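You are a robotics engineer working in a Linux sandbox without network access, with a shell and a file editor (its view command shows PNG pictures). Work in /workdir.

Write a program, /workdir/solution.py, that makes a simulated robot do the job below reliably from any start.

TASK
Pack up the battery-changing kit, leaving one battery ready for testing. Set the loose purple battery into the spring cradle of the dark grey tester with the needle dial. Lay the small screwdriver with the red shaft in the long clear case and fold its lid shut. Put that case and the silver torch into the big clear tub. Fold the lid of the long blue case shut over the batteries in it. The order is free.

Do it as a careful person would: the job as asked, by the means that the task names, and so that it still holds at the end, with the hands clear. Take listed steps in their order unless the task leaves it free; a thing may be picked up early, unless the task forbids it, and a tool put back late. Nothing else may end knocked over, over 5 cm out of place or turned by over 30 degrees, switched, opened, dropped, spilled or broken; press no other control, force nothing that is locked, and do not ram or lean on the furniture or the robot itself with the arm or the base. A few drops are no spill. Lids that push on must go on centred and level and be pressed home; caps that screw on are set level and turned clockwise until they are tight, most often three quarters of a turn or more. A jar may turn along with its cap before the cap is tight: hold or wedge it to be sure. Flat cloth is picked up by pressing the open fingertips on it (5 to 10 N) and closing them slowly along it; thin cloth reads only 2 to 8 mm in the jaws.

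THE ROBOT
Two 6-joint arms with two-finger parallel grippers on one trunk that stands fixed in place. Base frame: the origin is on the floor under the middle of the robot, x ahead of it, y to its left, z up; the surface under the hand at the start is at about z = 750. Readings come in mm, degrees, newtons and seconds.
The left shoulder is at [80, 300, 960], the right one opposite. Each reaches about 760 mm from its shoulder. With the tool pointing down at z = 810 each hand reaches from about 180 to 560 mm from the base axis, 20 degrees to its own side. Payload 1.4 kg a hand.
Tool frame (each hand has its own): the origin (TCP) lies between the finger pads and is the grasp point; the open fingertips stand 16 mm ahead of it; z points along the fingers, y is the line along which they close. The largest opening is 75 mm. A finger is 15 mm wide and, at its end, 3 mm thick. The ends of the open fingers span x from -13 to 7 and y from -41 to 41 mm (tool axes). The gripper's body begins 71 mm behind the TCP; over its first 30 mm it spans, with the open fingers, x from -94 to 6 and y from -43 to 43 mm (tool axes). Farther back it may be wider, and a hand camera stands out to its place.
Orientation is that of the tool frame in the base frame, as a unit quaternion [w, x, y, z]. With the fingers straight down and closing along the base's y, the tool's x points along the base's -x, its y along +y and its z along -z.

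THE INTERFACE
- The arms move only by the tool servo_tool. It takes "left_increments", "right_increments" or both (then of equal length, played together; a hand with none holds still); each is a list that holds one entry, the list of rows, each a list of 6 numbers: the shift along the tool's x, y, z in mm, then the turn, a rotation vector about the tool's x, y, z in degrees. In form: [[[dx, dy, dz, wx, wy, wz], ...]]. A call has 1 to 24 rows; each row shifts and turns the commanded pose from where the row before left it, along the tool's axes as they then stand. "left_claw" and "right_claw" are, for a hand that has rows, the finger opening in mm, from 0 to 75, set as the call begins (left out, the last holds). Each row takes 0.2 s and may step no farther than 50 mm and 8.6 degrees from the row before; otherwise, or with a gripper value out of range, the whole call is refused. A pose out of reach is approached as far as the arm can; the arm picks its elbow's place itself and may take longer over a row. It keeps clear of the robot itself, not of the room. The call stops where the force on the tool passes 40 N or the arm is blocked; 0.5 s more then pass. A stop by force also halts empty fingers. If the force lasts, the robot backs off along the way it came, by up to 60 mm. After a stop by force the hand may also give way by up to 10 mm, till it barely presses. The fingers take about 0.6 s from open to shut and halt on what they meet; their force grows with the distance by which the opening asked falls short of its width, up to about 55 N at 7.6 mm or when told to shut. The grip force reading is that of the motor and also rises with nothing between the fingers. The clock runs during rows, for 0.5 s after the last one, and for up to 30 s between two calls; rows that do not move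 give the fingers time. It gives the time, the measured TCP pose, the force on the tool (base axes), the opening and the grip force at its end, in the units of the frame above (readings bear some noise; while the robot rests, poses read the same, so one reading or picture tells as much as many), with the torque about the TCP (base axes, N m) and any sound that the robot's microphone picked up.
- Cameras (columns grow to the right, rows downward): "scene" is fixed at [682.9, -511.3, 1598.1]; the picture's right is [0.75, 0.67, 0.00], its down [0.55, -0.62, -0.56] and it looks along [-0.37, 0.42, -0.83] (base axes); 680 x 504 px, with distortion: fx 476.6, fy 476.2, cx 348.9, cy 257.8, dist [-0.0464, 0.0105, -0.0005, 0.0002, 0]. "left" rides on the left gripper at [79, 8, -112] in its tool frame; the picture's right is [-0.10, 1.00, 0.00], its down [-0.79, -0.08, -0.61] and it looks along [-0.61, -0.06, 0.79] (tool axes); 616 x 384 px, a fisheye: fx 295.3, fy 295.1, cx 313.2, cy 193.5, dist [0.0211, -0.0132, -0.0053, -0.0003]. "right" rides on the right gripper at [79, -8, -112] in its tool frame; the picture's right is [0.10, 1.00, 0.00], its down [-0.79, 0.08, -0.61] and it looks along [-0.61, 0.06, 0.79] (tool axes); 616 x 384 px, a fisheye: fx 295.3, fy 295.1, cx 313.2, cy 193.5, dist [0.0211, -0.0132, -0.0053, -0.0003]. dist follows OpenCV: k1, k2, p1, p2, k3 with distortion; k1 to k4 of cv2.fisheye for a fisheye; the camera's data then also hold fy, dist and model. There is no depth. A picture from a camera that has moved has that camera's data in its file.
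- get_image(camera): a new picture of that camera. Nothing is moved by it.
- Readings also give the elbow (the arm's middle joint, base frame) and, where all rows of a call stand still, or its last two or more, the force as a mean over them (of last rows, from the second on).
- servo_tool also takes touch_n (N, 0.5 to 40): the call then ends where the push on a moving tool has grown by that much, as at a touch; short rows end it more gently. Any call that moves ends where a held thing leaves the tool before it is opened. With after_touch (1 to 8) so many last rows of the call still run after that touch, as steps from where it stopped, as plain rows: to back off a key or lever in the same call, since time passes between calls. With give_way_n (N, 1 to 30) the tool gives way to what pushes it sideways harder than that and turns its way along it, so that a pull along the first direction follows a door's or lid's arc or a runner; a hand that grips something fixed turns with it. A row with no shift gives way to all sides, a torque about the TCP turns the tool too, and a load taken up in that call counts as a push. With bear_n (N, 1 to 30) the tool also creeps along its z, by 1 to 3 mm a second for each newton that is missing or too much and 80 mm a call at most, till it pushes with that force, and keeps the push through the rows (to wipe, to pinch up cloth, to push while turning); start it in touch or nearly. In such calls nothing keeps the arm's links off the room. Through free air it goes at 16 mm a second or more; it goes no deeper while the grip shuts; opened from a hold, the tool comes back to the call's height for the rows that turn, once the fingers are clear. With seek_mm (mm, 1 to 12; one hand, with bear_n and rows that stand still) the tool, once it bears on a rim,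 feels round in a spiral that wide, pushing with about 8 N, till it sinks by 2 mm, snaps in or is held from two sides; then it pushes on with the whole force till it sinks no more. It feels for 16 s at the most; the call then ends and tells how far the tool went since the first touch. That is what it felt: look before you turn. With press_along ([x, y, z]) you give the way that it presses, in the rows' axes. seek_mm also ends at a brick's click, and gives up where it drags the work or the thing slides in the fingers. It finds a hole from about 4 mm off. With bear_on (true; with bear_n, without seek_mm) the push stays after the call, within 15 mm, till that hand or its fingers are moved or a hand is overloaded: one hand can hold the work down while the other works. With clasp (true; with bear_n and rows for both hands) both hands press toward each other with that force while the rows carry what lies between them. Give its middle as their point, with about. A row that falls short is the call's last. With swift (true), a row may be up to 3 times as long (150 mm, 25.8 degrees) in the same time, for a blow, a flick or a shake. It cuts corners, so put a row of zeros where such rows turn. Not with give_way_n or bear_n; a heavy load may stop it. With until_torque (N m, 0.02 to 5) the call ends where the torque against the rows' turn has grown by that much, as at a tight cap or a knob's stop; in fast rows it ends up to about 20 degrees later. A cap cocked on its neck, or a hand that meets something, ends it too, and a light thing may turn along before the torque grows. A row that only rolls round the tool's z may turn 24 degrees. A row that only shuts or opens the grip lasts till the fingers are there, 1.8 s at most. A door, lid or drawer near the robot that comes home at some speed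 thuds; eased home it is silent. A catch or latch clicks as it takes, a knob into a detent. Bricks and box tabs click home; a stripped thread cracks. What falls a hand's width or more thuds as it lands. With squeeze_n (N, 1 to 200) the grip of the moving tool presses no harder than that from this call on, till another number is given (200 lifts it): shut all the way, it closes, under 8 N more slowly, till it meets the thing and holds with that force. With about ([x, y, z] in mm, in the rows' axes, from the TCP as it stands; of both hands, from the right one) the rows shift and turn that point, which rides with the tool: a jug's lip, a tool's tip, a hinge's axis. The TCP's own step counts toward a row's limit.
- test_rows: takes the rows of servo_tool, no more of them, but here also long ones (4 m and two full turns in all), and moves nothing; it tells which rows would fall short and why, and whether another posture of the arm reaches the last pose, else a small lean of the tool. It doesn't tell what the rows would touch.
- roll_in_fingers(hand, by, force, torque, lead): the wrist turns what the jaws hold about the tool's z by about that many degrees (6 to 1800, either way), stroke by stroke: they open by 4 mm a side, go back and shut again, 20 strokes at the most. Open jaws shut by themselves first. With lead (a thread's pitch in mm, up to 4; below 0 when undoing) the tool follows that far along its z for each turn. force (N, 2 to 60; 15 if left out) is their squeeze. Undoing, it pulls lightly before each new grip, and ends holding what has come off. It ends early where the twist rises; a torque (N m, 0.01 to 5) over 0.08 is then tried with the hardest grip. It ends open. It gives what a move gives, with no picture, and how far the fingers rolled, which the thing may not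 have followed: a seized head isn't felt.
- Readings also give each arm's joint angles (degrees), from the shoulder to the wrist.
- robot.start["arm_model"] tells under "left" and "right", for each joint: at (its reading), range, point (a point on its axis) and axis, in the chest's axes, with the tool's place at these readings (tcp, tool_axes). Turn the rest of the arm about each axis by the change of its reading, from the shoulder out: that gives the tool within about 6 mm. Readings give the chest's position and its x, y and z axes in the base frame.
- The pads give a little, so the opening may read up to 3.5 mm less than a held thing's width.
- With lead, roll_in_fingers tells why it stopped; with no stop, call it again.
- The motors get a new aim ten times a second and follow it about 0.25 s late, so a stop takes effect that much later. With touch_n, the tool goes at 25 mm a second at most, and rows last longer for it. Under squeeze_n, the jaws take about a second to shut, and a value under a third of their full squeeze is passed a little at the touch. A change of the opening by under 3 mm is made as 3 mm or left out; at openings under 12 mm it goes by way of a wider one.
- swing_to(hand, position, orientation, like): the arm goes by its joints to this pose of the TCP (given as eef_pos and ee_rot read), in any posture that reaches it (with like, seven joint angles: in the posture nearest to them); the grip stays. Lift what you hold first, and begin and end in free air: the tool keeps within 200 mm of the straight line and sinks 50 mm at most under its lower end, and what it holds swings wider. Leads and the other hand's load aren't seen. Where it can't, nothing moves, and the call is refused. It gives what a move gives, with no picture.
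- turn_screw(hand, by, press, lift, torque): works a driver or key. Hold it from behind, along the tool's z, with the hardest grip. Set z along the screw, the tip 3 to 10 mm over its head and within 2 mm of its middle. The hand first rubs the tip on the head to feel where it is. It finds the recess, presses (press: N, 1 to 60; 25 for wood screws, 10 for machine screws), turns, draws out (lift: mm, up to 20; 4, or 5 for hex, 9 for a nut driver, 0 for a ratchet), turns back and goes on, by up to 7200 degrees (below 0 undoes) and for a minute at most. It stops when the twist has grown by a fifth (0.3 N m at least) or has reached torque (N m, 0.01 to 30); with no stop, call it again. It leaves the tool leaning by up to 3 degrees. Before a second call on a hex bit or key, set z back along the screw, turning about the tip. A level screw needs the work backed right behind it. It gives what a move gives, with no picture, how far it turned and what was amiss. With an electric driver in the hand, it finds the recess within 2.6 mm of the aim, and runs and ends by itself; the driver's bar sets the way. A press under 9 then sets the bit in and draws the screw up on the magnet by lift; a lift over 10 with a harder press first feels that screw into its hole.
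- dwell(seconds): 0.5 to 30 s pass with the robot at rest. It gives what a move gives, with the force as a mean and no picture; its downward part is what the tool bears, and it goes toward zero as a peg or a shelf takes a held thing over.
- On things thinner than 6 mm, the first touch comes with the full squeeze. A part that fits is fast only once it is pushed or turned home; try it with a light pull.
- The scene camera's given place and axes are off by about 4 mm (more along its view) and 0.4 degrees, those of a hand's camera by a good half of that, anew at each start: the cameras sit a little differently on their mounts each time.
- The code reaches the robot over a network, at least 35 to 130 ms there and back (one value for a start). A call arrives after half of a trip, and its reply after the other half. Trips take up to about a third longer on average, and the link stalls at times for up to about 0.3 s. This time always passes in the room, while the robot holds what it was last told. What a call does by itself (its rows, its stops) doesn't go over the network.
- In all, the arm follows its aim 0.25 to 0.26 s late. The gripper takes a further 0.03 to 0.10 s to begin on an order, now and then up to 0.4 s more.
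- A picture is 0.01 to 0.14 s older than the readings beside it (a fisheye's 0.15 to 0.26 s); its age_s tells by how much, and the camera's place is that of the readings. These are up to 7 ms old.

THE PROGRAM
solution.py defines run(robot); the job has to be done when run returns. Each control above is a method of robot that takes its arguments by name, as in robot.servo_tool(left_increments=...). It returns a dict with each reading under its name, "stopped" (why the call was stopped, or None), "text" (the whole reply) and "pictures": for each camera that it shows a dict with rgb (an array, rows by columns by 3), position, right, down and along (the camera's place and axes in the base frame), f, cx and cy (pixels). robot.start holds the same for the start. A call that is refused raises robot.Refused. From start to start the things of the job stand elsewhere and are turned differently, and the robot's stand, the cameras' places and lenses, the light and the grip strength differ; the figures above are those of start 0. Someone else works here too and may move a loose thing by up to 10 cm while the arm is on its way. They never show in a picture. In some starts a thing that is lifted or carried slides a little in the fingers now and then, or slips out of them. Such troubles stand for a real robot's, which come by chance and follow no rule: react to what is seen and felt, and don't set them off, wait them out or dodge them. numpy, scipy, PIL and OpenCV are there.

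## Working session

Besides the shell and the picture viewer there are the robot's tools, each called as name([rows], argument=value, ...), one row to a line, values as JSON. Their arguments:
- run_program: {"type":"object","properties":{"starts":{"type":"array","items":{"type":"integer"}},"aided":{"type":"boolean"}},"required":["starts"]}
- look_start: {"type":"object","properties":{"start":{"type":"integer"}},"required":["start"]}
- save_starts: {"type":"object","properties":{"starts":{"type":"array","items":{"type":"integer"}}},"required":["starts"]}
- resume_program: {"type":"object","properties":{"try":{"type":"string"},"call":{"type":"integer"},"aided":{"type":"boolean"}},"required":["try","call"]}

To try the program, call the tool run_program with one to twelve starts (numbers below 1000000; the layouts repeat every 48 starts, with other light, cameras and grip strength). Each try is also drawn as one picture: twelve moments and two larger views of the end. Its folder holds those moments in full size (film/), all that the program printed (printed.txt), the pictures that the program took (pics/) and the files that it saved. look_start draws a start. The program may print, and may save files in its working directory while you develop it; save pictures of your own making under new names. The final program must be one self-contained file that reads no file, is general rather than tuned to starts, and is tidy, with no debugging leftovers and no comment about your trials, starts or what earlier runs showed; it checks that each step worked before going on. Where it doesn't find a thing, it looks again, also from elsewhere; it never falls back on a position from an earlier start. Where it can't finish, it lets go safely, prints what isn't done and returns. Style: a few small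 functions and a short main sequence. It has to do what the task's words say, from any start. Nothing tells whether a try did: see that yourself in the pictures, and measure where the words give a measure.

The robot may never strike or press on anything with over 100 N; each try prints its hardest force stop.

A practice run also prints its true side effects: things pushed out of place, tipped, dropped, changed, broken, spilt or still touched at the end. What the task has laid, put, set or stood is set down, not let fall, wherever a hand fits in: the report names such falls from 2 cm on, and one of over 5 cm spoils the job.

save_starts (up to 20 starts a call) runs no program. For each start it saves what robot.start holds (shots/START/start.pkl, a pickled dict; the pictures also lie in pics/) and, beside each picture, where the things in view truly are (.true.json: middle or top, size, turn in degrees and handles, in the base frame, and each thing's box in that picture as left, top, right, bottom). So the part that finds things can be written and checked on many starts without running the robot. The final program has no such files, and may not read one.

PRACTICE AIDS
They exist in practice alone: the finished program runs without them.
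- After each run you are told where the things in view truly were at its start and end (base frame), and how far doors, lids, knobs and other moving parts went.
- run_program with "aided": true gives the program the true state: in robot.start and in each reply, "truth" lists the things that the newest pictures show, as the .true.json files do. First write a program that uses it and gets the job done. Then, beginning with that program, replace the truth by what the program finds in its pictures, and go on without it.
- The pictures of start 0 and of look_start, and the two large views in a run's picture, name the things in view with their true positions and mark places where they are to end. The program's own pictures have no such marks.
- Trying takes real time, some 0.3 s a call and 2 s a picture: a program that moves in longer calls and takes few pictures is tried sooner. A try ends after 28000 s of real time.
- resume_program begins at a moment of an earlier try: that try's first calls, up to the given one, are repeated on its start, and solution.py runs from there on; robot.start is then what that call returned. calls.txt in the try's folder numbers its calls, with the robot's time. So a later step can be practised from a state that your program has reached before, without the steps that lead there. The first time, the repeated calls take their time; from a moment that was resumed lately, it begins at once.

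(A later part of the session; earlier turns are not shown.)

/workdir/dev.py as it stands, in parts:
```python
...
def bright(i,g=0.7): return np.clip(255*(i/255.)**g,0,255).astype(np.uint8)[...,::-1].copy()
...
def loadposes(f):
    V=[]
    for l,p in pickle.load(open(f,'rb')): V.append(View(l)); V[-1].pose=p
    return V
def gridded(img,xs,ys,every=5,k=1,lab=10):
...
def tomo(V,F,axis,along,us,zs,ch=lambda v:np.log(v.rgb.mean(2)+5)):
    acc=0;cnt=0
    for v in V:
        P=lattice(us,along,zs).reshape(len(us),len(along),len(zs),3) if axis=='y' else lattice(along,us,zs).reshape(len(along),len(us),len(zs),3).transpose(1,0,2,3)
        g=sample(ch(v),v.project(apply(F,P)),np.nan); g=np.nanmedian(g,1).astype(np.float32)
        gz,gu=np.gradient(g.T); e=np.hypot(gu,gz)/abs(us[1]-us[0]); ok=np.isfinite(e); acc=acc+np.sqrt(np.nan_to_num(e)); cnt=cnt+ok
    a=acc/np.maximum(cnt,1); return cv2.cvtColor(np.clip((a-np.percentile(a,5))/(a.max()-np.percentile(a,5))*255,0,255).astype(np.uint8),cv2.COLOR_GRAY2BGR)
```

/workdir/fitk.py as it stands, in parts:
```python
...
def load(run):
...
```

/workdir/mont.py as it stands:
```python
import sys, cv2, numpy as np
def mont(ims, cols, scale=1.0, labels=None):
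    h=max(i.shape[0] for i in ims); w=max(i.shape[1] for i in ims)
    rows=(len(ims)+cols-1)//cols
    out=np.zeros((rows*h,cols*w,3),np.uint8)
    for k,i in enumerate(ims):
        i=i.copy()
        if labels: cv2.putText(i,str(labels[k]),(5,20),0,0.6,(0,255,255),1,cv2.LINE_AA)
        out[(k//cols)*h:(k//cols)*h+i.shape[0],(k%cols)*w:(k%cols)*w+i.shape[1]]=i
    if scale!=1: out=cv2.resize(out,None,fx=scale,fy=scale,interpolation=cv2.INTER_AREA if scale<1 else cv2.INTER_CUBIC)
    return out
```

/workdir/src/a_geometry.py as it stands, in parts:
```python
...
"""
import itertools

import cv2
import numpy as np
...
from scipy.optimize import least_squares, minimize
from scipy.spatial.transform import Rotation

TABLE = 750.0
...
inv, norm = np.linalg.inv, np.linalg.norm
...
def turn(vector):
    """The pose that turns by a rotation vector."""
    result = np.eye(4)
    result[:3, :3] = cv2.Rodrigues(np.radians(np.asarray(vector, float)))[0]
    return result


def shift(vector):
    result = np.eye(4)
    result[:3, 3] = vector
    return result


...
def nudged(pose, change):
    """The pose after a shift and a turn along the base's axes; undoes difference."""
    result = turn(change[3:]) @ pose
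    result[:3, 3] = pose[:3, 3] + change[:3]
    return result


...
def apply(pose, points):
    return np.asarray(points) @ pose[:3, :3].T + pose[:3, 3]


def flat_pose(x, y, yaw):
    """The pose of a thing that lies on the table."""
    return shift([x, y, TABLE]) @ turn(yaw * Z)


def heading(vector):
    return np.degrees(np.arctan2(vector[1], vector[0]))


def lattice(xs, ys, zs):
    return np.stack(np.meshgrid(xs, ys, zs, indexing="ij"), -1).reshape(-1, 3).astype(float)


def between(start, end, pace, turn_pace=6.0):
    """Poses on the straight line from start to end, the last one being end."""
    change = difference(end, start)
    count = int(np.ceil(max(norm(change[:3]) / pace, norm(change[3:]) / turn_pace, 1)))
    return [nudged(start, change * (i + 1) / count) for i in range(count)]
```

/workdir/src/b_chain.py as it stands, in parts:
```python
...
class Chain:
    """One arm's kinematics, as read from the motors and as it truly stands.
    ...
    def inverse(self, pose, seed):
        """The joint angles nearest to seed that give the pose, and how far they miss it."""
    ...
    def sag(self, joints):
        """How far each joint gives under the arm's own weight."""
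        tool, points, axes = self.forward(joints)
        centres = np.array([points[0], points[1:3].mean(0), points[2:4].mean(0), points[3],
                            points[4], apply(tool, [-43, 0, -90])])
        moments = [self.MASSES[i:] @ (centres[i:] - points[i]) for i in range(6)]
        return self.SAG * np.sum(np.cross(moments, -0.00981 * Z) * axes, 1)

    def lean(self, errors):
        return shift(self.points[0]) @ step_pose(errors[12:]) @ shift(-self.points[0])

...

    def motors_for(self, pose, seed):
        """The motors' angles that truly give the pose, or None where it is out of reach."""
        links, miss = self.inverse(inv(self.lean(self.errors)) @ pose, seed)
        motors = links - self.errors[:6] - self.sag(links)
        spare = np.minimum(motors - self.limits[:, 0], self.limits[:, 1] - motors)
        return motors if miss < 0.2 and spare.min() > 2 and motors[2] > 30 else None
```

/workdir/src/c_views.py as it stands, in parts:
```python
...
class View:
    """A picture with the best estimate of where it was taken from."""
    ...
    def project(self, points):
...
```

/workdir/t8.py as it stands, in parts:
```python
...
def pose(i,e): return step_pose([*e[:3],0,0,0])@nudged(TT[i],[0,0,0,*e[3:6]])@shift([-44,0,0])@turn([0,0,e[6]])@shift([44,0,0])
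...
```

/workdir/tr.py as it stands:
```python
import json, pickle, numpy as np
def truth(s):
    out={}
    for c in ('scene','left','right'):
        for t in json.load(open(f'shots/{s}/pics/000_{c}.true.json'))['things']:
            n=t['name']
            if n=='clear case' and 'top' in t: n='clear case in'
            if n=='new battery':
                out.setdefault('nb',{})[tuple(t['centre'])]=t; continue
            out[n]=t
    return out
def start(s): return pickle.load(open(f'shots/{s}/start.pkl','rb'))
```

View /workdir/v/a1.png

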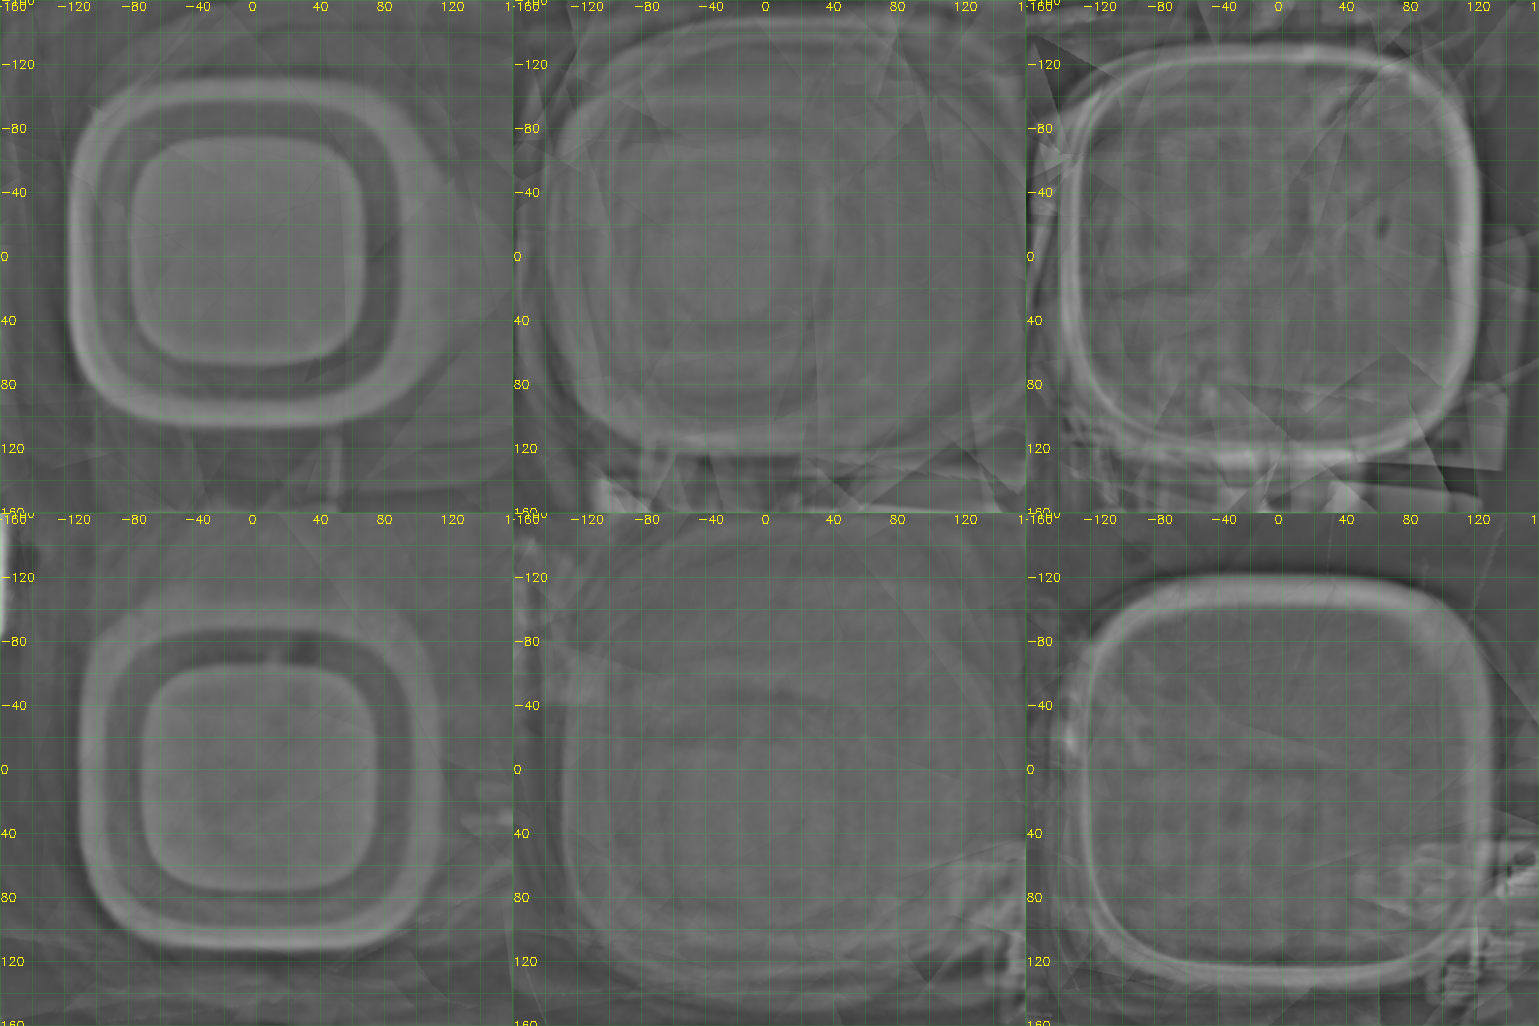

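```bash
cd /workdir
cat > t11.py <<'E'
from dev import *
log=pickle.load(open('runs/007_start20/log.pkl','rb')); k=Chain(start(20),'left')
q0=None
for tag,c,T,q,F in log:
    q,_=k.inverse(T,q); qc,_=k.inverse(c,q)
    if q0 is None: q0=q;T0=T
    print('%-12s'%tag,'dq',q-q0,'lag',qc-q,'dT',T[:3,3]-T0[:3,3],'F',F); q0=q;T0=T
E
python t11.py | sed 's/  */ /g' | head -56; sed -n 1,12p runs/007_start20/calls.txt | cut -c1-250
```

```text
go dq [0. 0. 0. 0. 0. 0.] lag [ 0.11 0.79 -0.43 -0.57 0.25 -0.41] dT [0. 0. 0.] F [-10.9, 1.4, -1.8]
[0, 0, -1] dq [-0.01 0.26 -0.22 -0.03 -0. -0.01] lag [ 0.12 0.55 -0.01 -0.75 0.25 -0.4 ] dT [ 0.8 0. -1. ] F [-4.9, 1.0, -0.1]
[0, 0, -1] dq [ 0.01 -0.09 0.27 -0.36 0.02 -0.07] lag [ 0.11 0.66 -0.09 -0.6 0.23 -0.33] dT [ 0.4 -0.1 -0.2] F [-4.1, 1.1, 0.1]
[0, 0, -1] dq [-0.01 -0.15 0.28 -0.63 -0.06 0.08] lag [ 0.12 0.83 -0.18 -0.18 0.3 -0.42] dT [ 1.4 -0.2 0.7] F [-0.7, 1.0, 0.6]
[0, 0, -1] dq [ 0.02 0.1 -0.05 -0.03 0.16 -0.02] lag [ 0.1 0.75 0.06 -0.36 0.13 -0.4 ] dT [ 0.2 0.3 -0.5] F [0.0, -0.3, 1.3]
[0, 0, -1] dq [-0.02 0.22 -0.35 0.19 -0.1 -0. ] lag [ 0.13 0.55 0.59 -0.75 0.23 -0.4 ] dT [ 0.5 -0.1 -0.4] F [-1.4, -0.6, 1.3]
[0, 0, -1] dq [ 0.03 -0.2 0.63 -0.7 -0.04 -0.04] lag [ 0.1 0.78 0.14 -0.26 0.28 -0.35] dT [ 0.3 -0.4 -0.8] F [0.6, -0.4, 1.8]
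[0, 0, -1] dq [-0.04 0.06 0. -0.07 -0.02 -0.03] lag [ 0.14 0.74 0.32 -0.4 0.29 -0.32] dT [ 0.2 0.3 -0.5] F [0.3, -0.6, 2.1]
[0, 0, -1] dq [-0. 0.07 -0.03 -0.04 -0. -0. ] lag [ 0.14 0.7 0.52 -0.57 0.29 -0.32] dT [ 0.2 0. -0.4] F [-0.6, 0.6, 1.8]
[0, 0, 1] dq [ 0. -0.03 0.05 -0.02 0. 0. ] lag [ 0.14 0.71 0.29 -0.34 0.29 -0.32] dT [-0.1 0. 0. ] F [0.0, 0.3, 1.7]
[0, 0, 1] dq [-0. 0.03 -0.05 0.02 -0. -0. ] lag [ 0.14 0.65 0.16 -0.16 0.29 -0.32] dT [0.1 0. 0. ] F [-2.4, 1.1, 0.8]
[0, 0, 1] dq [-0.01 -0.03 0.06 -0.03 -0. -0.01] lag [ 0.15 0.66 -0.08 0.08 0.3 -0.31] dT [-0.1 0.1 0. ] F [-0.3, -0.5, 1.2]
[0, 0, 1] dq [ 0.09 0.19 -0.35 0.27 0.12 0.14] lag [ 0.06 0.43 0.1 0.01 0.18 -0.45] dT [ 0.1 -0.6 -0.1] F [-4.1, 0.7, -1.2]
[0, 0, 1] dq [-0.02 -0.04 0.04 -0.01 -0.01 -0.02] lag [ 0.08 0.45 -0.14 0.23 0.19 -0.43] dT [-0.1 0.2 0.1] F [-0.9, 0.4, -0.2]
[0, 0, 1] dq [-0.01 -0.06 0.13 -0.07 -0. -0.01] lag [ 0.09 0.49 -0.45 0.51 0.19 -0.43] dT [-0.2 0.1 -0.1] F [-2.2, 0.0, -1.0]
[0, 0, 1] dq [ 0.06 0.17 -0.4 0.5 0.04 -0.04] lag [ 0.03 0.3 -0.24 0.22 0.15 -0.39] dT [-0.4 -0.4 0.1] F [0.7, 0.1, -0.3]
[0, 0, 1] dq [-0.03 -0.07 0.1 -0.03 -0.01 -0.03] lag [ 0.06 0.35 -0.53 0.46 0.16 -0.36] dT [-0.2 0.3 0.1] F [-5.0, 0.6, -1.5]
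[0, 0, 1] dq [ 0.02 -0.03 -0.15 0.24 -0.08 0.04] lag [ 0.04 0.36 -0.58 0.43 0.25 -0.4 ] dT [-0.3 -0.4 0.7] F [-6.6, 1.3, -2.0]
[0, 0, 1] dq [ 0.01 0.04 -0.16 0.21 0.07 -0. ] lag [ 0.03 0.3 -0.61 0.43 0.18 -0.39] dT [-0.2 0.1 0.3] F [-0.7, 1.0, -0.9]
[0, 0, 1] dq [-0. 0. 0.04 -0.04 -0. 0. ] lag [ 0.03 0.28 -0.84 0.69 0.18 -0.39] dT [ 0. 0. -0.2] F [-3.8, 0.4, -1.3]
[0, 0, 1] dq [-0.05 -0.06 -0.31 0.27 -0.08 -0.03] lag [ 0.08 0.32 -0.74 0.63 0.26 -0.36] dT [0.3 0.2 1.9] F [1.5, 0.1, 0.3]
[0, 0, 1] dq [ 0.06 0.13 -0.28 0.33 0.15 0.03] lag [ 0.02 0.18 -0.66 0.52 0.11 -0.39] dT [-0.3 -0.1 0. ] F [-4.6, 0.3, -0.8]
[0, 0, 1] dq [ 0.01 0.07 -0.49 0.42 0. 0.01] lag [ 0.01 0.1 -0.39 0.32 0.1 -0.4 ] dT [ 0.3 -0.1 1.6] F [-5.8, 0.9, -2.1]
[0, 1, 0] dq [-0.05 -0.01 -0.02 0.03 -0.02 -0.04] lag [-0.05 0.08 -0.32 0.26 0.07 -0.46] dT [0. 0.4 0.2] F [-2.0, 1.1, -1.1]
[0, 1, 0] dq [-0.16 0.03 -0.04 -0. -0.05 -0.06] lag [-0.01 0.03 -0.23 0.24 0.07 -0.51] dT [0.2 1.4 0. ] F [-1.4, 0.9, -1.5]
[0, 1, 0] dq [-0.01 0.06 -0.11 0.06 -0.02 -0.09] lag [-0.12 -0.05 -0.07 0.15 0.05 -0.52] dT [0.2 0. 0. ] F [-2.9, 0.0, -1.0]
[0, 1, 0] dq [-0.02 -0.09 0.19 -0.17 0.05 -0.2 ] lag [-0.21 0.01 -0.21 0.3 -0.05 -0.42] dT [0.1 0.4 0.1] F [-2.6, 0.5, -1.6]
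[0, 1, 0] dq [-0.04 -0.07 0.13 -0.06 -0.02 -0.04] lag [-0.28 0.06 -0.29 0.33 -0.08 -0.49] dT [-0.2 0.4 0. ] F [-2.3, -0.5, -1.2]
[0, 1, 0] dq [-0.07 0.01 -0.03 0.01 -0.03 -0.06] lag [-0.33 0.02 -0.22 0.3 -0.1 -0.53] dT [0.1 0.6 0. ] F [0.0, 0.5, -0.4]
[0, -1, 0] dq [ 0.02 0.04 -0.04 0.01 0.01 0.02] lag [-0.23 0. -0.22 0.31 -0.06 -0.44] dT [ 0.1 -0.2 -0.1] F [-3.6, 0.1, -1.6]
[0, -1, 0] dq [ 0. 0.04 -0.14 0.16 -0.09 0.03] lag [-0.12 -0.01 -0.13 0.18 0.08 -0.36] dT [-0.1 -0.3 0.1] F [-2.8, -0.1, -1.5]
[0, -1, 0] dq [ 0.07 0.04 -0.12 0.08 0.03 0.06] lag [-0.08 -0.03 -0.06 0.12 0.1 -0.32] dT [ 0.1 -0.6 0.2] F [-2.1, 0.6, -1.0]
[0, -1, 0] dq [ 0.05 -0.03 0.06 -0.03 -0.01 -0.11] lag [-0.01 0.03 -0.16 0.18 0.16 -0.1 ] dT [ 0. -0.5 0. ] F [-2.6, 0.2, -1.2]
[0, -1, 0] dq [ 0.11 0.02 -0.05 0.04 0.03 0.01] lag [-0.01 0.03 -0.16 0.16 0.18 -0.02] dT [ 0. -1. 0.] F [-2.8, 1.0, -1.2]
[0, -1, 0] dq [ 0.01 0. -0.02 0.02 0. 0.01] lag [ 0.1 0.05 -0.19 0.16 0.23 0.08] dT [ 0. -0.1 0.1] F [-2.3, 0.1, -0.8]
[0, -1, 0] dq [ 0.13 -0.11 0.23 -0.2 0.13 0.03] lag [ 0.08 0.2 -0.47 0.38 0.14 0.16] dT [-0.1 -0.9 0.1] F [-5.0, -0.1, -1.9]
[0, -1, 0] dq [ 0.14 -0.12 0.19 -0.06 0.06 0.13] lag [ 0.05 0.34 -0.7 0.47 0.13 0.13] dT [-0.5 -1.2 0.1] F [0.0, 0.4, -0.2]
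[1, 0, 0] dq [ 0.01 0.06 -0.11 0.05 0. 0.01] lag [ 0.03 0.59 -1.15 0.67 0.12 0.11] dT [ 0.2 -0.1 0. ] F [-3.6, 0.2, -0.1]
[1, 0, 0] dq [-0.02 0.26 -1.03 0.53 -0.05 -0.02] lag [ 0.04 0.64 -0.66 0.38 0.17 0.12] dT [ 1.9 -0.1 2.9] F [-5.4, 0.4, -1.0]
[1, 0, 0] dq [ 0.06 -0. -0.22 0.05 0.04 -0.03] lag [-0.02 0.97 -1.02 0.59 0.13 0.14] dT [ 0.7 -0.5 1.3] F [-5.2, 0.7, 1.3]
[1, 0, 0] dq [-0.04 0.4 -0.76 0.35 -0.02 -0.03] lag [ 0. 0.89 -0.83 0.48 0.14 0.16] dT [1.3 0.2 0.2] F [-7.1, 0.4, -0.4]
[1, 0, 0] dq [-0.02 0.27 -0.48 0.12 -0.07 -0.01] lag [ 0.01 0.94 -0.93 0.62 0.21 0.16] dT [ 1.2 -0.1 0.1] F [-5.9, 0.6, -1.4]
[1, 0, 0] dq [ 0.01 0.49 -0.89 0.41 0. 0.01] lag [-0. 0.78 -0.63 0.47 0.2 0.15] dT [ 1.5 -0.2 0.1] F [-6.5, 1.8, -0.1]
[-1, 0, 0] dq [-0.02 -0.04 0.07 -0.03 -0.01 -0.02] lag [ 0.03 0.49 -0.11 0.25 0.21 0.18] dT [-0.1 0.2 0. ] F [-3.4, 0.6, -0.8]
[-1, 0, 0] dq [ 0.03 -0.09 0.18 -0.09 0.01 0.02] lag [0.01 0.26 0.28 0.08 0.21 0.16] dT [-0.3 -0.2 -0.1] F [0.3, 0.3, 0.4]
[-1, 0, 0] dq [ 0.02 -0.18 0.89 -0.29 0.03 0.09] lag [ 0. 0.12 -0.03 0.12 0.18 0.08] dT [-2.3 0.1 -3.2] F [2.8, 0.7, 0.7]
[-1, 0, 0] dq [ 0.03 -0.01 0.1 0.01 0.06 -0.07] lag [-0.02 -0.19 0.43 -0.14 0.12 0.15] dT [-0.4 -0.1 -0.5] F [4.0, -0.3, 1.0]
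[-1, 0, 0] dq [-0.03 -0.06 0.82 -0.29 -0.09 0. ] lag [ 0.02 -0.44 0.17 -0.1 0.22 0.16] dT [-2.1 0.2 -3.9] F [3.0, -0.5, 1.5]
[-1, 0, 0] dq [ 0.02 -0.13 0.69 -0.27 0.04 -0. ] lag [ 0.01 -0.62 0.03 -0.06 0.18 0.17] dT [-1.6 0.1 -2.4] F [5.2, -0.7, 0.2]
[0, 0, 0] dq [0. 0. 0. 0. 0. 0.] lag [ 0.01 -0.62 0.03 -0.06 0.18 0.17] dT [0. 0. 0.] F [4.8, 0.0, 0.9]
[0, 0, 0] dq [0. 0. 0. 0. 0. 0.] lag [ 0.01 -0.62 0.03 -0.06 0.18 0.17] dT [0. 0. 0.] F [6.3, 0.3, -0.1]
[0, 0, 0.01] dq [ 0.01 -0.03 0.05 -0.02 0.01 0.01] lag [ 0. -0.59 -0.02 -0.04 0.18 0.16] dT [-0.1 -0.1 0. ] F [4.5, -0.4, 0.6]
[0, 0, 0.01] dq [0. 0. 0. 0. 0. 0.] lag [ 0. -0.59 -0.02 -0.04 0.18 0.16] dT [0. 0. 0.] F [5.7, 0.2, 0.0]
[0, 0, 0.01] dq [0. 0. 0. 0. 0. 0.] lag [ 0. -0.59 -0.03 -0.04 0.18 0.16] dT [0. 0. 0.] F [5.8, 0.5, 0.3]
[0, 0, 0.01] dq [ 0.01 0. -0.03 0.02 0. 0.01] lag [-0.01 -0.59 -0. -0.06 0.17 0.15] dT [ 0. -0.1 0.1] F [4.2, -1.0, -0.4]
target dq [-1.36 0.26 -1.08 0.14 -0.21 -0.89] lag [-0.33 0.43 -0.95 0.5 -0.32 -0.49] dT [ 4.1 12.5 3.9] F [-4.0, 0.5, -0.9]
1 3.0 s servo_tool
2 3.8 s servo_tool
3 4.7 s servo_tool
4 5.5 s servo_tool
5 6.3 s servo_tool
6 7.2 s servo_tool
7 8.0 s servo_tool
8 8.8 s servo_tool
9 9.7 s servo_tool
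10 10.5 s servo_tool
11 11.3 s servo_tool
12 12.1 s servo_tool
```

```bash
cd /workdir; cat > t12.py <<'E'
from dev import *
ims=[]
for s in (0,3,7,12,21,30):
    v=View(start(s)['pictures']['scene']); im=bright(v.rgb,0.6)
    B=np.array([[x,y,z] for x in (-100,100) for y in (-380,380) for z in (843,893)],float); uv=v.project(B)
    for i in range(8):
        for j in range(i):
            if (B[i]!=B[j]).sum()==1: cv2.line(im,tuple(uv[i].astype(int)),tuple(uv[j].astype(int)),(0,255,0),1)
    ims.append(im); print(s,v.pose[:3,3],start(s)['chest position'])
cv2.imwrite('v/a1.png',mont(ims,3,0.8))
print(Chain(start(0),'left').points)
E
python t12.py
```

```text
0 [ 682.9 -511.3 1598.1] [0.2, -0.0, 960.0]
3 [ 326.1 -839.2 1841.1] [-0.1, 0.0, 959.9]
7 [ 836.8 -891.9 1681.7] [0.1, -0.0, 960.0]
12 [ 790.1  758.6 1774.8] [0.1, 0.2, 960.0]
21 [ 818.3 -377.8 1572.4] [-0.0, -0.1, 959.9]
30 [ 588.1 -752.4 1870.8] [0.1, 0.2, 960.1]
[[  60.2  300.   919.1]
 [  80.2  299.9  960. ]
 [ 198.6  299.4 1196. ]
 [ 441.1  298.5 1126.7]
 [ 481.   298.4 1052.8]
 [ 441.6  298.3 1017.4]]
```

View /workdir/v/a1.png

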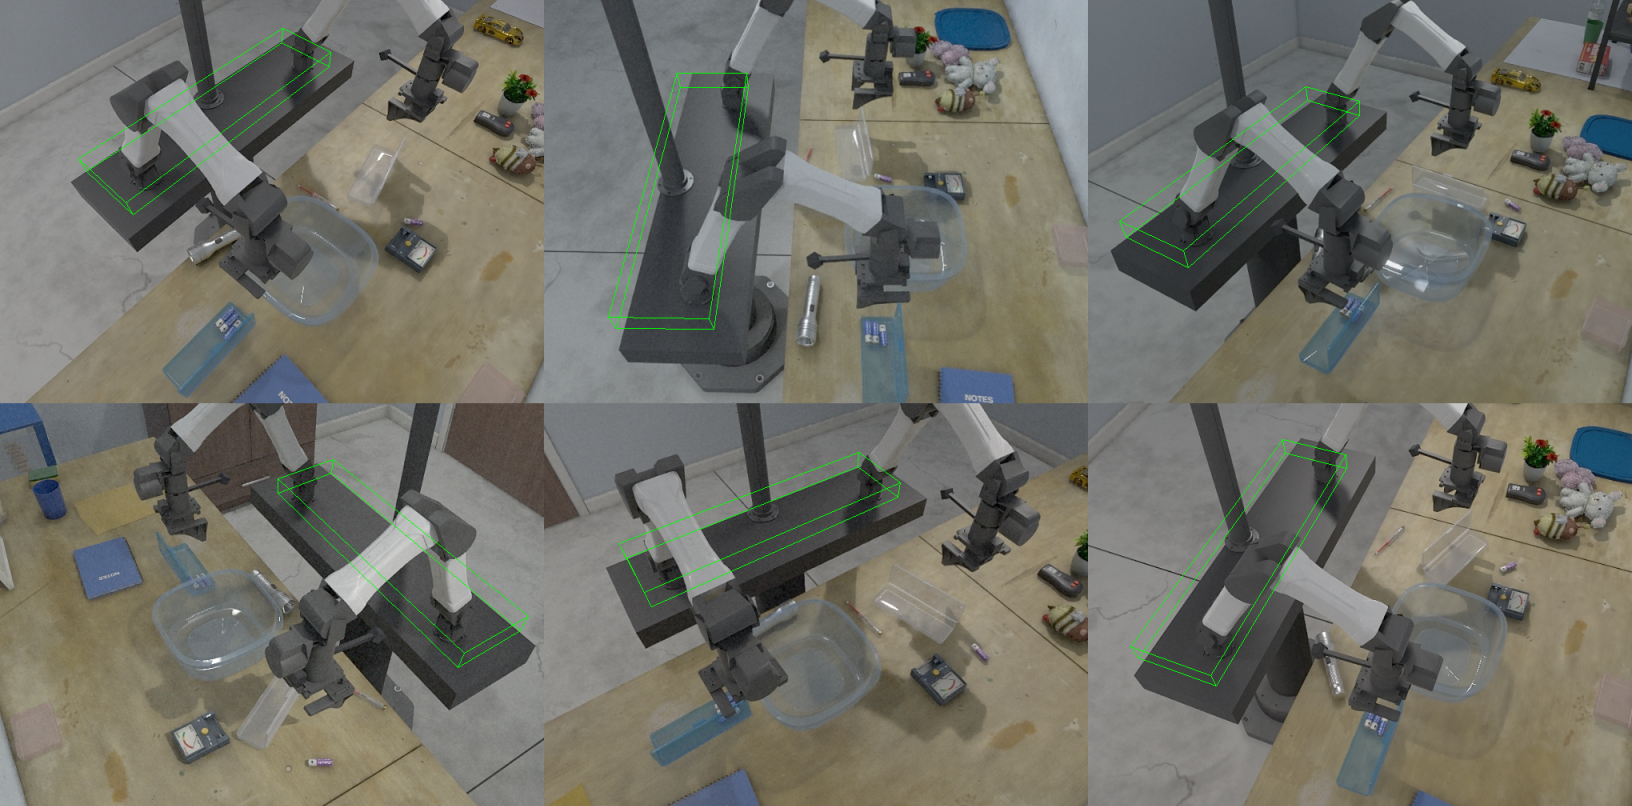

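```bash
cd /workdir; cat > t12.py <<'E'
from dev import *
V={s:View(start(s)['pictures']['scene']) for s in (0,3,7,12,21,30)}
for o in ({0:(353,62),3:(228,73),7:(298,110),21:(381,98),30:(287,54),12:(457,287)},{0:(131,232),3:(197,352),7:(107,282),21:(87,219),30:(146,298)},{0:(137,251),7:(108,310),21:(98,243)}):
    r=least_squares(lambda p:np.concatenate([V[s].project(p)-np.array(u)/0.8 for s,u in o.items()]),[100,0,900.]); print(r.x,r.fun)
E
python t12.py
```

```text
[163.27 428.89 859.23] [ 2.2   1.72 -1.31 -0.92 -1.33 -1.08  0.85 -4.27 -3.15  1.96 -2.85  2.25]
[ 167.24 -425.99  881.67] [ -3.31   4.71   1.25 -10.77  -2.94  -2.41   5.76   2.92  -5.5    7.38]
[ 158.81 -434.31  796.04] [-2.2   3.73 -0.63 -2.14  2.9  -0.65]
```

```bash
cd /workdir; cat > t12.py <<'E'
from dev import *
ims=[]
for s in (0,7):
    V=loadposes(f'p005_{s}.pkl'); V=[v for v in V[1:] if v.pose[0,2]<0.2]
    us=np.arange(60,260,0.4); zs=np.arange(930,730,-0.4)
    im=tomo(V,np.eye(4),'y',np.arange(-400,400,20),us,zs); ims.append(gridded(im,zs,us,10,1,20)); print(len(V))
cv2.imwrite('v/a1.png',mont(ims,2))
E
python t12.py 2>&1 | grep -v Warn | tail -3
```

```text
  g=sample(ch(v),v.project(apply(F,P)),np.nan); g=np.nanmedian(g,1).astype(np.float32)
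12
15
```

View /workdir/v/a1.png

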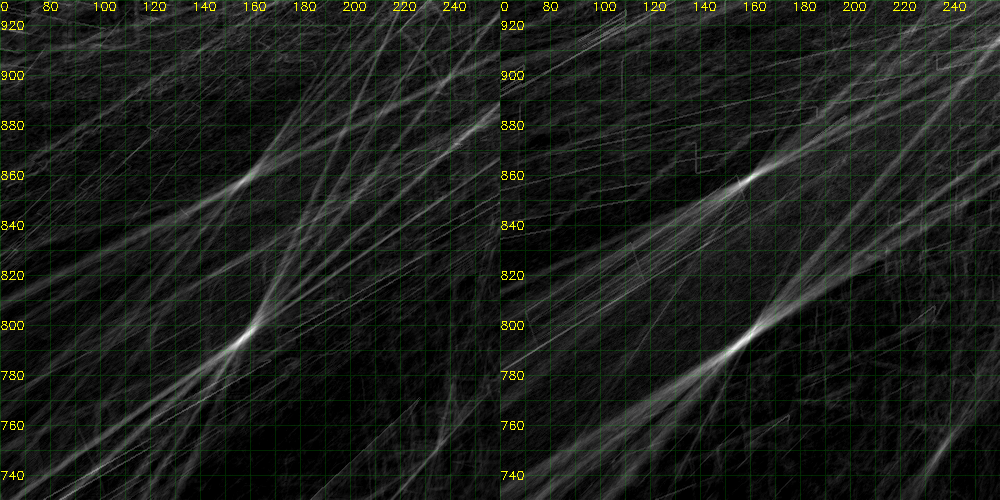

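```bash
cd /workdir
cat > t12.py <<'E'
from dev import *
import warnings; warnings.simplefilter('ignore')
ims=[]
for n in ('clear case','blue case'):
  for s in (0,7,12):
    V=loadposes(f'p005_{s}.pkl'); t=truth(s)[n]; F=flat_pose(*t['centre'][:2],t['yaw'])
    V=[v for v in V[1:] if norm(v.pose[:3,3]-F[:3,3])<430 and 20<v.project(F[:3,3])[1]<200 and 40<v.project(F[:3,3])[0]<570]
    us=np.arange(-50,70,0.25); zs=np.arange(105,-10,-0.25)
    im=tomo(V,F,'x',np.r_[-85:-25:3,25:85:3],us,zs,lambda v:v.blue*2); ims.append(gridded(im,zs,us,10,1,10)); print(len(V))
cv2.imwrite('v/a1.png',mont(ims,3))
E
python t12.py
```

```text
20
20
17
4
9
7
```

View /workdir/v/a1.png

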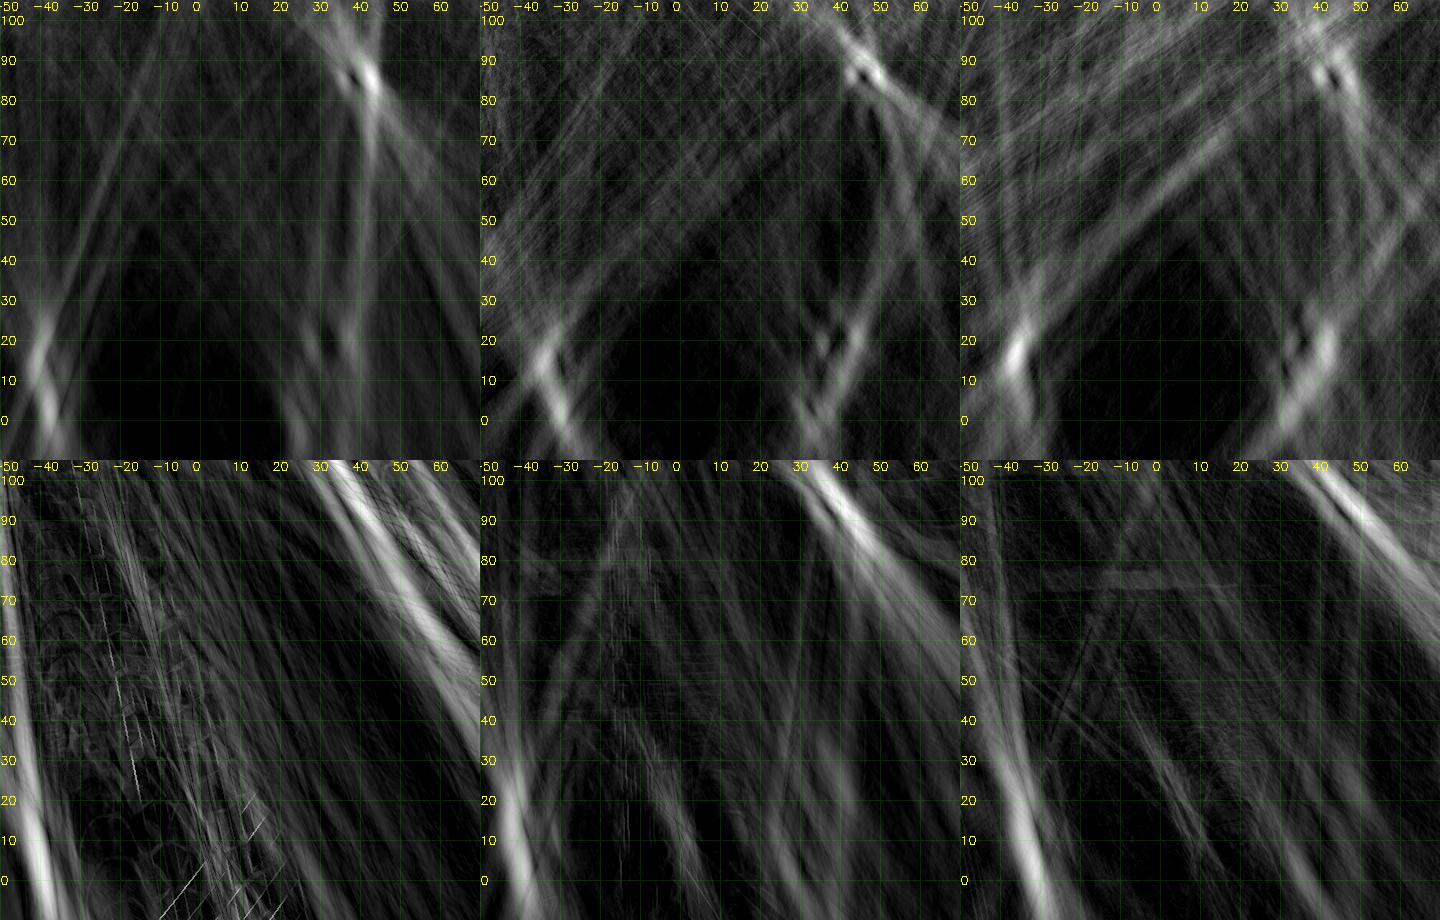

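```bash
cd /workdir; cat > src/d_room.py <<'E'
# ---------------------------------------------------------------- shapes and room to move

DOWN = np.diag([-1.0, 1, -1, 1])
FREE_AIR = TABLE + 140
AMPLE = 16.0
FINGER = np.array([                 # sections along the tool's z: z, x from, x to, thickness
    (16, -5, 5, 3), (0, -21, 6, 5.5), (-20, -41, 7, 11), (-34, -60, 8, 16), (-43, -92, 9, 22), (-62, -92, 10, 22)])
FINGER_MARKS = np.array([[5.3, -39.3, 12.5], [5.3, 39.3, 12.5]])


def block(low, high, spacing=6.0):
    """Points that fill a box."""
    return lattice(*(np.linspace(a, b, int(np.ceil((b - a) / spacing)) + 1) for a, b in zip(low, high)))


def rounded_square(half_x, half_y, z, count=150):
    around = np.linspace(0, 2 * np.pi, count, endpoint=False)
    x, y = np.cos(around), np.sin(around)
    return np.c_[half_x * x, half_y * y, 0 * x] / (x ** 4 + y ** 4)[:, None] ** 0.25 + z * Z


def balls(points, radius=0.0):
    return np.c_[points, np.full(len(points), radius)]


def hand_shape(gap):
    """The hand as balls in the tool's frame: rows of x, y, z and radius."""
    finger = []
    for z in range(16, -63, -6):
        back, front, thickness = (np.interp(-z, -FINGER[:, 0], FINGER[:, i]) for i in (1, 2, 3))
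        finger.append(lattice(np.linspace(back, front, int((front - back) / 10) + 2),
                              [gap / 2, gap / 2 + thickness], [z]))
    finger = np.vstack(finger)
    return np.vstack([balls(finger), balls(finger * [1, -1, 1]),
                      balls(block((-87, -41, -68), (3, 41, -68), 10), 8),
                      balls(block((-20, 0, -118), (70, 0, -118), 10), 10),
                      [[80, 0, -118, 22], [-44, 0, -105, 34], [-82, 0, -88, 22],
                       [-44, 0, -175, 70], [-44, 0, -240, 50]]])


def lowest(pose, shape):
    return np.min(apply(pose, shape[:, :3])[:, 2] - shape[:, 3])


class Room:
    """What a hand has to keep clear of: the table, the beam that bears the arms and the given points."""
    BEAM = np.vstack([block((160, -430, 796), (160, 430, 860)), block((60, -430, 860), (160, 430, 860), 8)])

    def __init__(self, clouds):
        self.tree = cKDTree(np.vstack([self.BEAM, *clouds]))

    def clearance(self, poses, shape):
        points = np.array([apply(pose, shape[:, :3]) for pose in poses])
        free = np.where(shape[:, 2] < -25, points[..., 2] - TABLE, np.inf)
        for part in (shape[:, 3] <= 10, shape[:, 3] > 10):
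            nearest = self.tree.query(points[:, part], distance_upper_bound=AMPLE + shape[part, 3].max())[0]
            free[:, part] = np.minimum(free[:, part], nearest)
        return np.min(free - shape[:, 3])


class Route(NamedTuple):
    """A way down from free air: its top, a pose just short of the goal, and the goal."""
    score: float
    top: np.ndarray = None
    near: np.ndarray = None
    goal: np.ndarray = None


def route_to(chain, goal, shape, room, way=None):
    """The roomiest way down to a pose; its last leg runs along way, or else along the fingers."""
    near = shift(-25 * (goal[:3, 2] if way is None else way)) @ goal
    clearance = room.clearance(between(near, goal, 9) + [near], shape)
    best, motors = Route(-np.inf), chain.motors_for(goal) if clearance > 0 else None
    if motors is None or chain.motors_for(near, motors) is None:
        return best
    outward = np.append((goal[:2, 3] - chain.points[0, :2]) / norm(goal[:2, 3] - chain.points[0, :2]), 0)
    for back, tip in ((0, 0), (30, 0), (0, 12), (30, 12), (70, 0), (70, 12), (0, 24), (-30, 0)):
        top = nudged(near, np.r_[-back * outward, tip * np.cross(outward, Z)])
        top[2, 3] += FREE_AIR - lowest(top, shape)
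        if chain.motors_for(top, motors) is not None:
            score = min(clearance, room.clearance(between(near, top, 9), shape), AMPLE)
            best = max(best, Route(score, top, near, goal), key=lambda route: route.score)
            if score >= min(clearance, AMPLE):
                break
    return best


def best_of(options, rate):
    """Rates options, given as (cost, option) pairs, cheapest first, and gives the best after costs."""
    best = Route(-np.inf)
    for cost, option in sorted(options, key=lambda pair: pair[0]):
        if AMPLE - cost <= best.score:
            break
        rated = rate(option)
        if rated.score - cost > best.score:
            best = rated._replace(score=rated.score - cost)
    return best
E
python - <<'E'
import re
p='/workdir/src/a_geometry.py'; s=open(p).read()
s=s.replace("import itertools\n","import itertools\nfrom typing import NamedTuple\n").replace("from scipy.spatial.transform","from scipy.spatial import cKDTree\nfrom scipy.spatial.transform")
open(p,'w').write(s)
p='/workdir/src/b_chain.py'; s=open(p).read()
a=s.index("    def motors_for")
s=s[:a]+'''    def motors_for(self, pose, seed=None):
        """The motors' angles that truly give the pose, or None where it is out of reach."""
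        wrist = apply(pose, [-44, 0, -166]) - self.points[0]
        if norm(wrist) > 640:
            return None
        if seed is None:
            roll = (heading(-pose[:3, 0]) - heading(wrist) + 180) % 360 - 180
            seed = [heading(wrist), 40, 90, 30, 90, roll]
        links, miss = self.inverse(inv(self.lean(self.errors)) @ pose, seed)
        motors = links - self.errors[:6] - self.sag(links)
        spare = np.minimum(motors - self.limits[:, 0], self.limits[:, 1] - motors)
        return motors if miss < 0.2 and spare.min() > 2 and motors[2] > 30 else None
'''
open(p,'w').write(s)
E
cat > t13.py <<'E'
from dev import *
k=Chain(start(0),'left')
for yaw in (0,45,-90,110):
    t=time.time(); q=k.motors_for(shift([450,300,800])@turn(yaw*Z)@DOWN); print(yaw,q,time.time()-t)
for tilt in (0,10,20,30,40,50):
  o=[]
  for z in (760,800,905):
    for yaw in (0,90):
        r=400
        while (q:=k.motors_for(shift([60+r,300,z])@turn(-tilt*Y)@turn(yaw*Z)@DOWN)) is not None: r+=10;ql=q
        o.append(r-10)
  print(tilt,o,ql)
for s in range(48):
    T=truth(s); d=lambda n,y,key='centre':int(norm(np.array(T[n][key][:2])-[60,y])) if n in T else -1
    print(s,'tub',d('clear plastic tub',300),d('clear plastic tub',-300),'case',d('clear case',300),d('clear case',-300),T.get('clear case',{}).get('yaw'),'torch',d('torch',300),d('torch',-300),'bat',d('doubtful battery',300),T.get('doubtful battery',{}).get('yaw'),'tester',d('tester cradle',300,'top'),d('tester cradle',-300,'top'))
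E
python t13.py
```

```text
0 [ 0.01 44.27 83.74 50.95 90.    0.01] 0.0013992786407470703
45 [-4.22 41.9  88.05 49.03 90.   40.78] 0.0008401870727539062
-90 [  6.44  36.19  98.19  44.65  90.01 -83.56] 0.0007426738739013672
110 [ -6.3   33.43 102.96  42.67  90.   103.7 ] 0.0007328987121582031
0 [480, 520, 480, 520, 440, 480] [-5.24 52.62 44.01 82.22 90.   84.76]
10 [520, 560, 520, 560, 490, 530] [-5.02 56.18 38.15 74.4  89.12 85.06]
20 [570, 610, 560, 600, 530, 580] [-4.81 60.59 32.18 65.83 88.34 85.48]
30 [610, 640, 600, 640, 580, 620] [-4.68 60.33 36.67 51.47 87.64 85.94]
40 [650, 680, 640, 680, 620, 660] [-4.55 62.44 38.02 37.88 87.06 86.51]
50 [680, 710, 680, 710, 660, 700] [-4.39 67.76 34.3  26.16 86.62 87.17]
0 tub 648 433 case 398 593 -77.0 torch 612 218 bat 578 -147.0 tester 610 632
1 tub 479 473 case 310 629 58.0 torch 357 352 bat 492 98.0 tester 501 711
2 tub 669 559 case 429 701 -80.0 torch 524 290 bat 543 -172.0 tester 624 719
3 tub 618 479 case 342 603 -84.0 torch 633 232 bat 457 160.0 tester 586 663
4 tub 789 585 case 412 559 -68.0 torch 674 350 bat 663 178.0 tester 671 659
5 tub 596 667 case 432 763 -175.0 torch 371 436 bat 508 77.0 tester 594 845
6 tub 654 498 case 351 555 -90.0 torch 553 249 bat 539 136.0 tester 598 646
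7 tub 555 533 case 396 696 178.0 torch 491 272 bat 569 158.0 tester 556 728
8 tub 522 436 case 340 633 95.0 torch 393 296 bat 551 -88.0 tester 516 666
9 tub 510 587 case 312 720 79.0 torch 243 437 bat 462 61.0 tester 494 771
10 tub 630 502 case 378 654 -177.0 torch 523 309 bat 561 -149.0 tester 628 713
11 tub 702 513 case 453 597 -103.0 torch 639 224 bat 603 5.0 tester 615 627
12 tub 531 501 case 416 649 30.0 torch 461 304 bat 400 -30.0 tester 554 732
13 tub 679 516 case 403 563 -47.0 torch 607 301 bat 540 47.0 tester 601 643
14 tub 661 512 case 423 574 -116.0 torch 629 244 bat 521 -52.0 tester 593 653
15 tub 624 464 case 384 587 -90.0 torch 537 203 bat 523 1.0 tester 544 617
16 tub 575 461 case 426 638 63.0 torch 510 271 bat 454 157.0 tester 572 687
17 tub 614 446 case 449 555 -170.0 torch 634 215 bat 507 18.0 tester 591 656
18 tub 671 484 case 394 541 105.0 torch 508 256 bat 456 -71.0 tester 603 640
19 tub 409 557 case 318 706 -10.0 torch 317 383 bat 355 -143.0 tester 494 789
20 tub 657 618 case 439 697 32.0 torch 493 329 bat 638 108.0 tester 605 764
21 tub 575 387 case 375 589 15.0 torch 486 230 bat 538 178.0 tester 538 626
22 tub 682 458 case 426 492 112.0 torch 575 276 bat 471 121.0 tester 613 629
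23 tub 577 499 case 416 637 -47.0 torch 465 330 bat 598 -110.0 tester 587 722
24 tub 647 470 case 377 513 -88.0 torch 616 223 bat 561 -114.0 tester 602 642
25 tub 633 438 case 457 518 164.0 torch 581 239 bat 566 -116.0 tester 601 643
26 tub 598 495 case 404 657 -59.0 torch 570 217 bat 609 122.0 tester 567 697
27 tub 611 396 case 386 524 172.0 torch 632 172 bat 459 97.0 tester 562 594
28 tub 596 476 case 379 662 132.0 torch 457 299 bat 511 11.0 tester 576 681
29 tub 455 488 case 350 665 -3.0 torch 370 329 bat 564 -129.0 tester 496 741
30 tub 605 504 case 427 669 68.0 torch 563 243 bat 561 -132.0 tester 573 686
31 tub 619 534 case 426 670 -84.0 torch 496 280 bat 578 -139.0 tester 567 697
32 tub 659 528 case 383 520 9.0 torch 557 220 bat 359 -2.0 tester 540 623
33 tub 636 509 case 461 585 10.0 torch 627 274 bat 532 107.0 tester 632 706
34 tub 523 508 case 419 696 103.0 torch 406 341 bat 532 166.0 tester 552 741
35 tub 576 450 case 333 607 116.0 torch 518 222 bat 508 165.0 tester 527 645
36 tub 600 453 case 443 669 -107.0 torch 550 261 bat 638 38.0 tester 583 668
37 tub 705 544 case 380 631 -85.0 torch 504 281 bat 587 75.0 tester 601 643
38 tub 680 545 case 443 641 -177.0 torch 477 356 bat 622 56.0 tester 634 703
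39 tub 565 631 case 407 793 30.0 torch 407 413 bat 560 -50.0 tester 594 830
40 tub 593 526 case 442 633 -14.0 torch 520 322 bat 585 160.0 tester 615 738
41 tub 597 391 case 381 613 -101.0 torch 509 190 bat 547 141.0 tester 561 596
42 tub 760 541 case 536 608 69.0 torch 770 289 bat 678 -45.0 tester 686 646
43 tub 548 501 case 341 687 176.0 torch 469 298 bat 527 -5.0 tester 559 717
44 tub 581 512 case 395 661 111.0 torch 532 242 bat 587 1.0 tester 562 711
45 tub 592 468 case 382 626 -125.0 torch 594 225 bat 602 -163.0 tester 585 665
46 tub 571 513 case 358 593 0.0 torch 475 310 bat 389 -167.0 tester 515 670
47 tub 669 503 case 428 572 -125.0 torch 658 264 bat 616 111.0 tester 594 652
```

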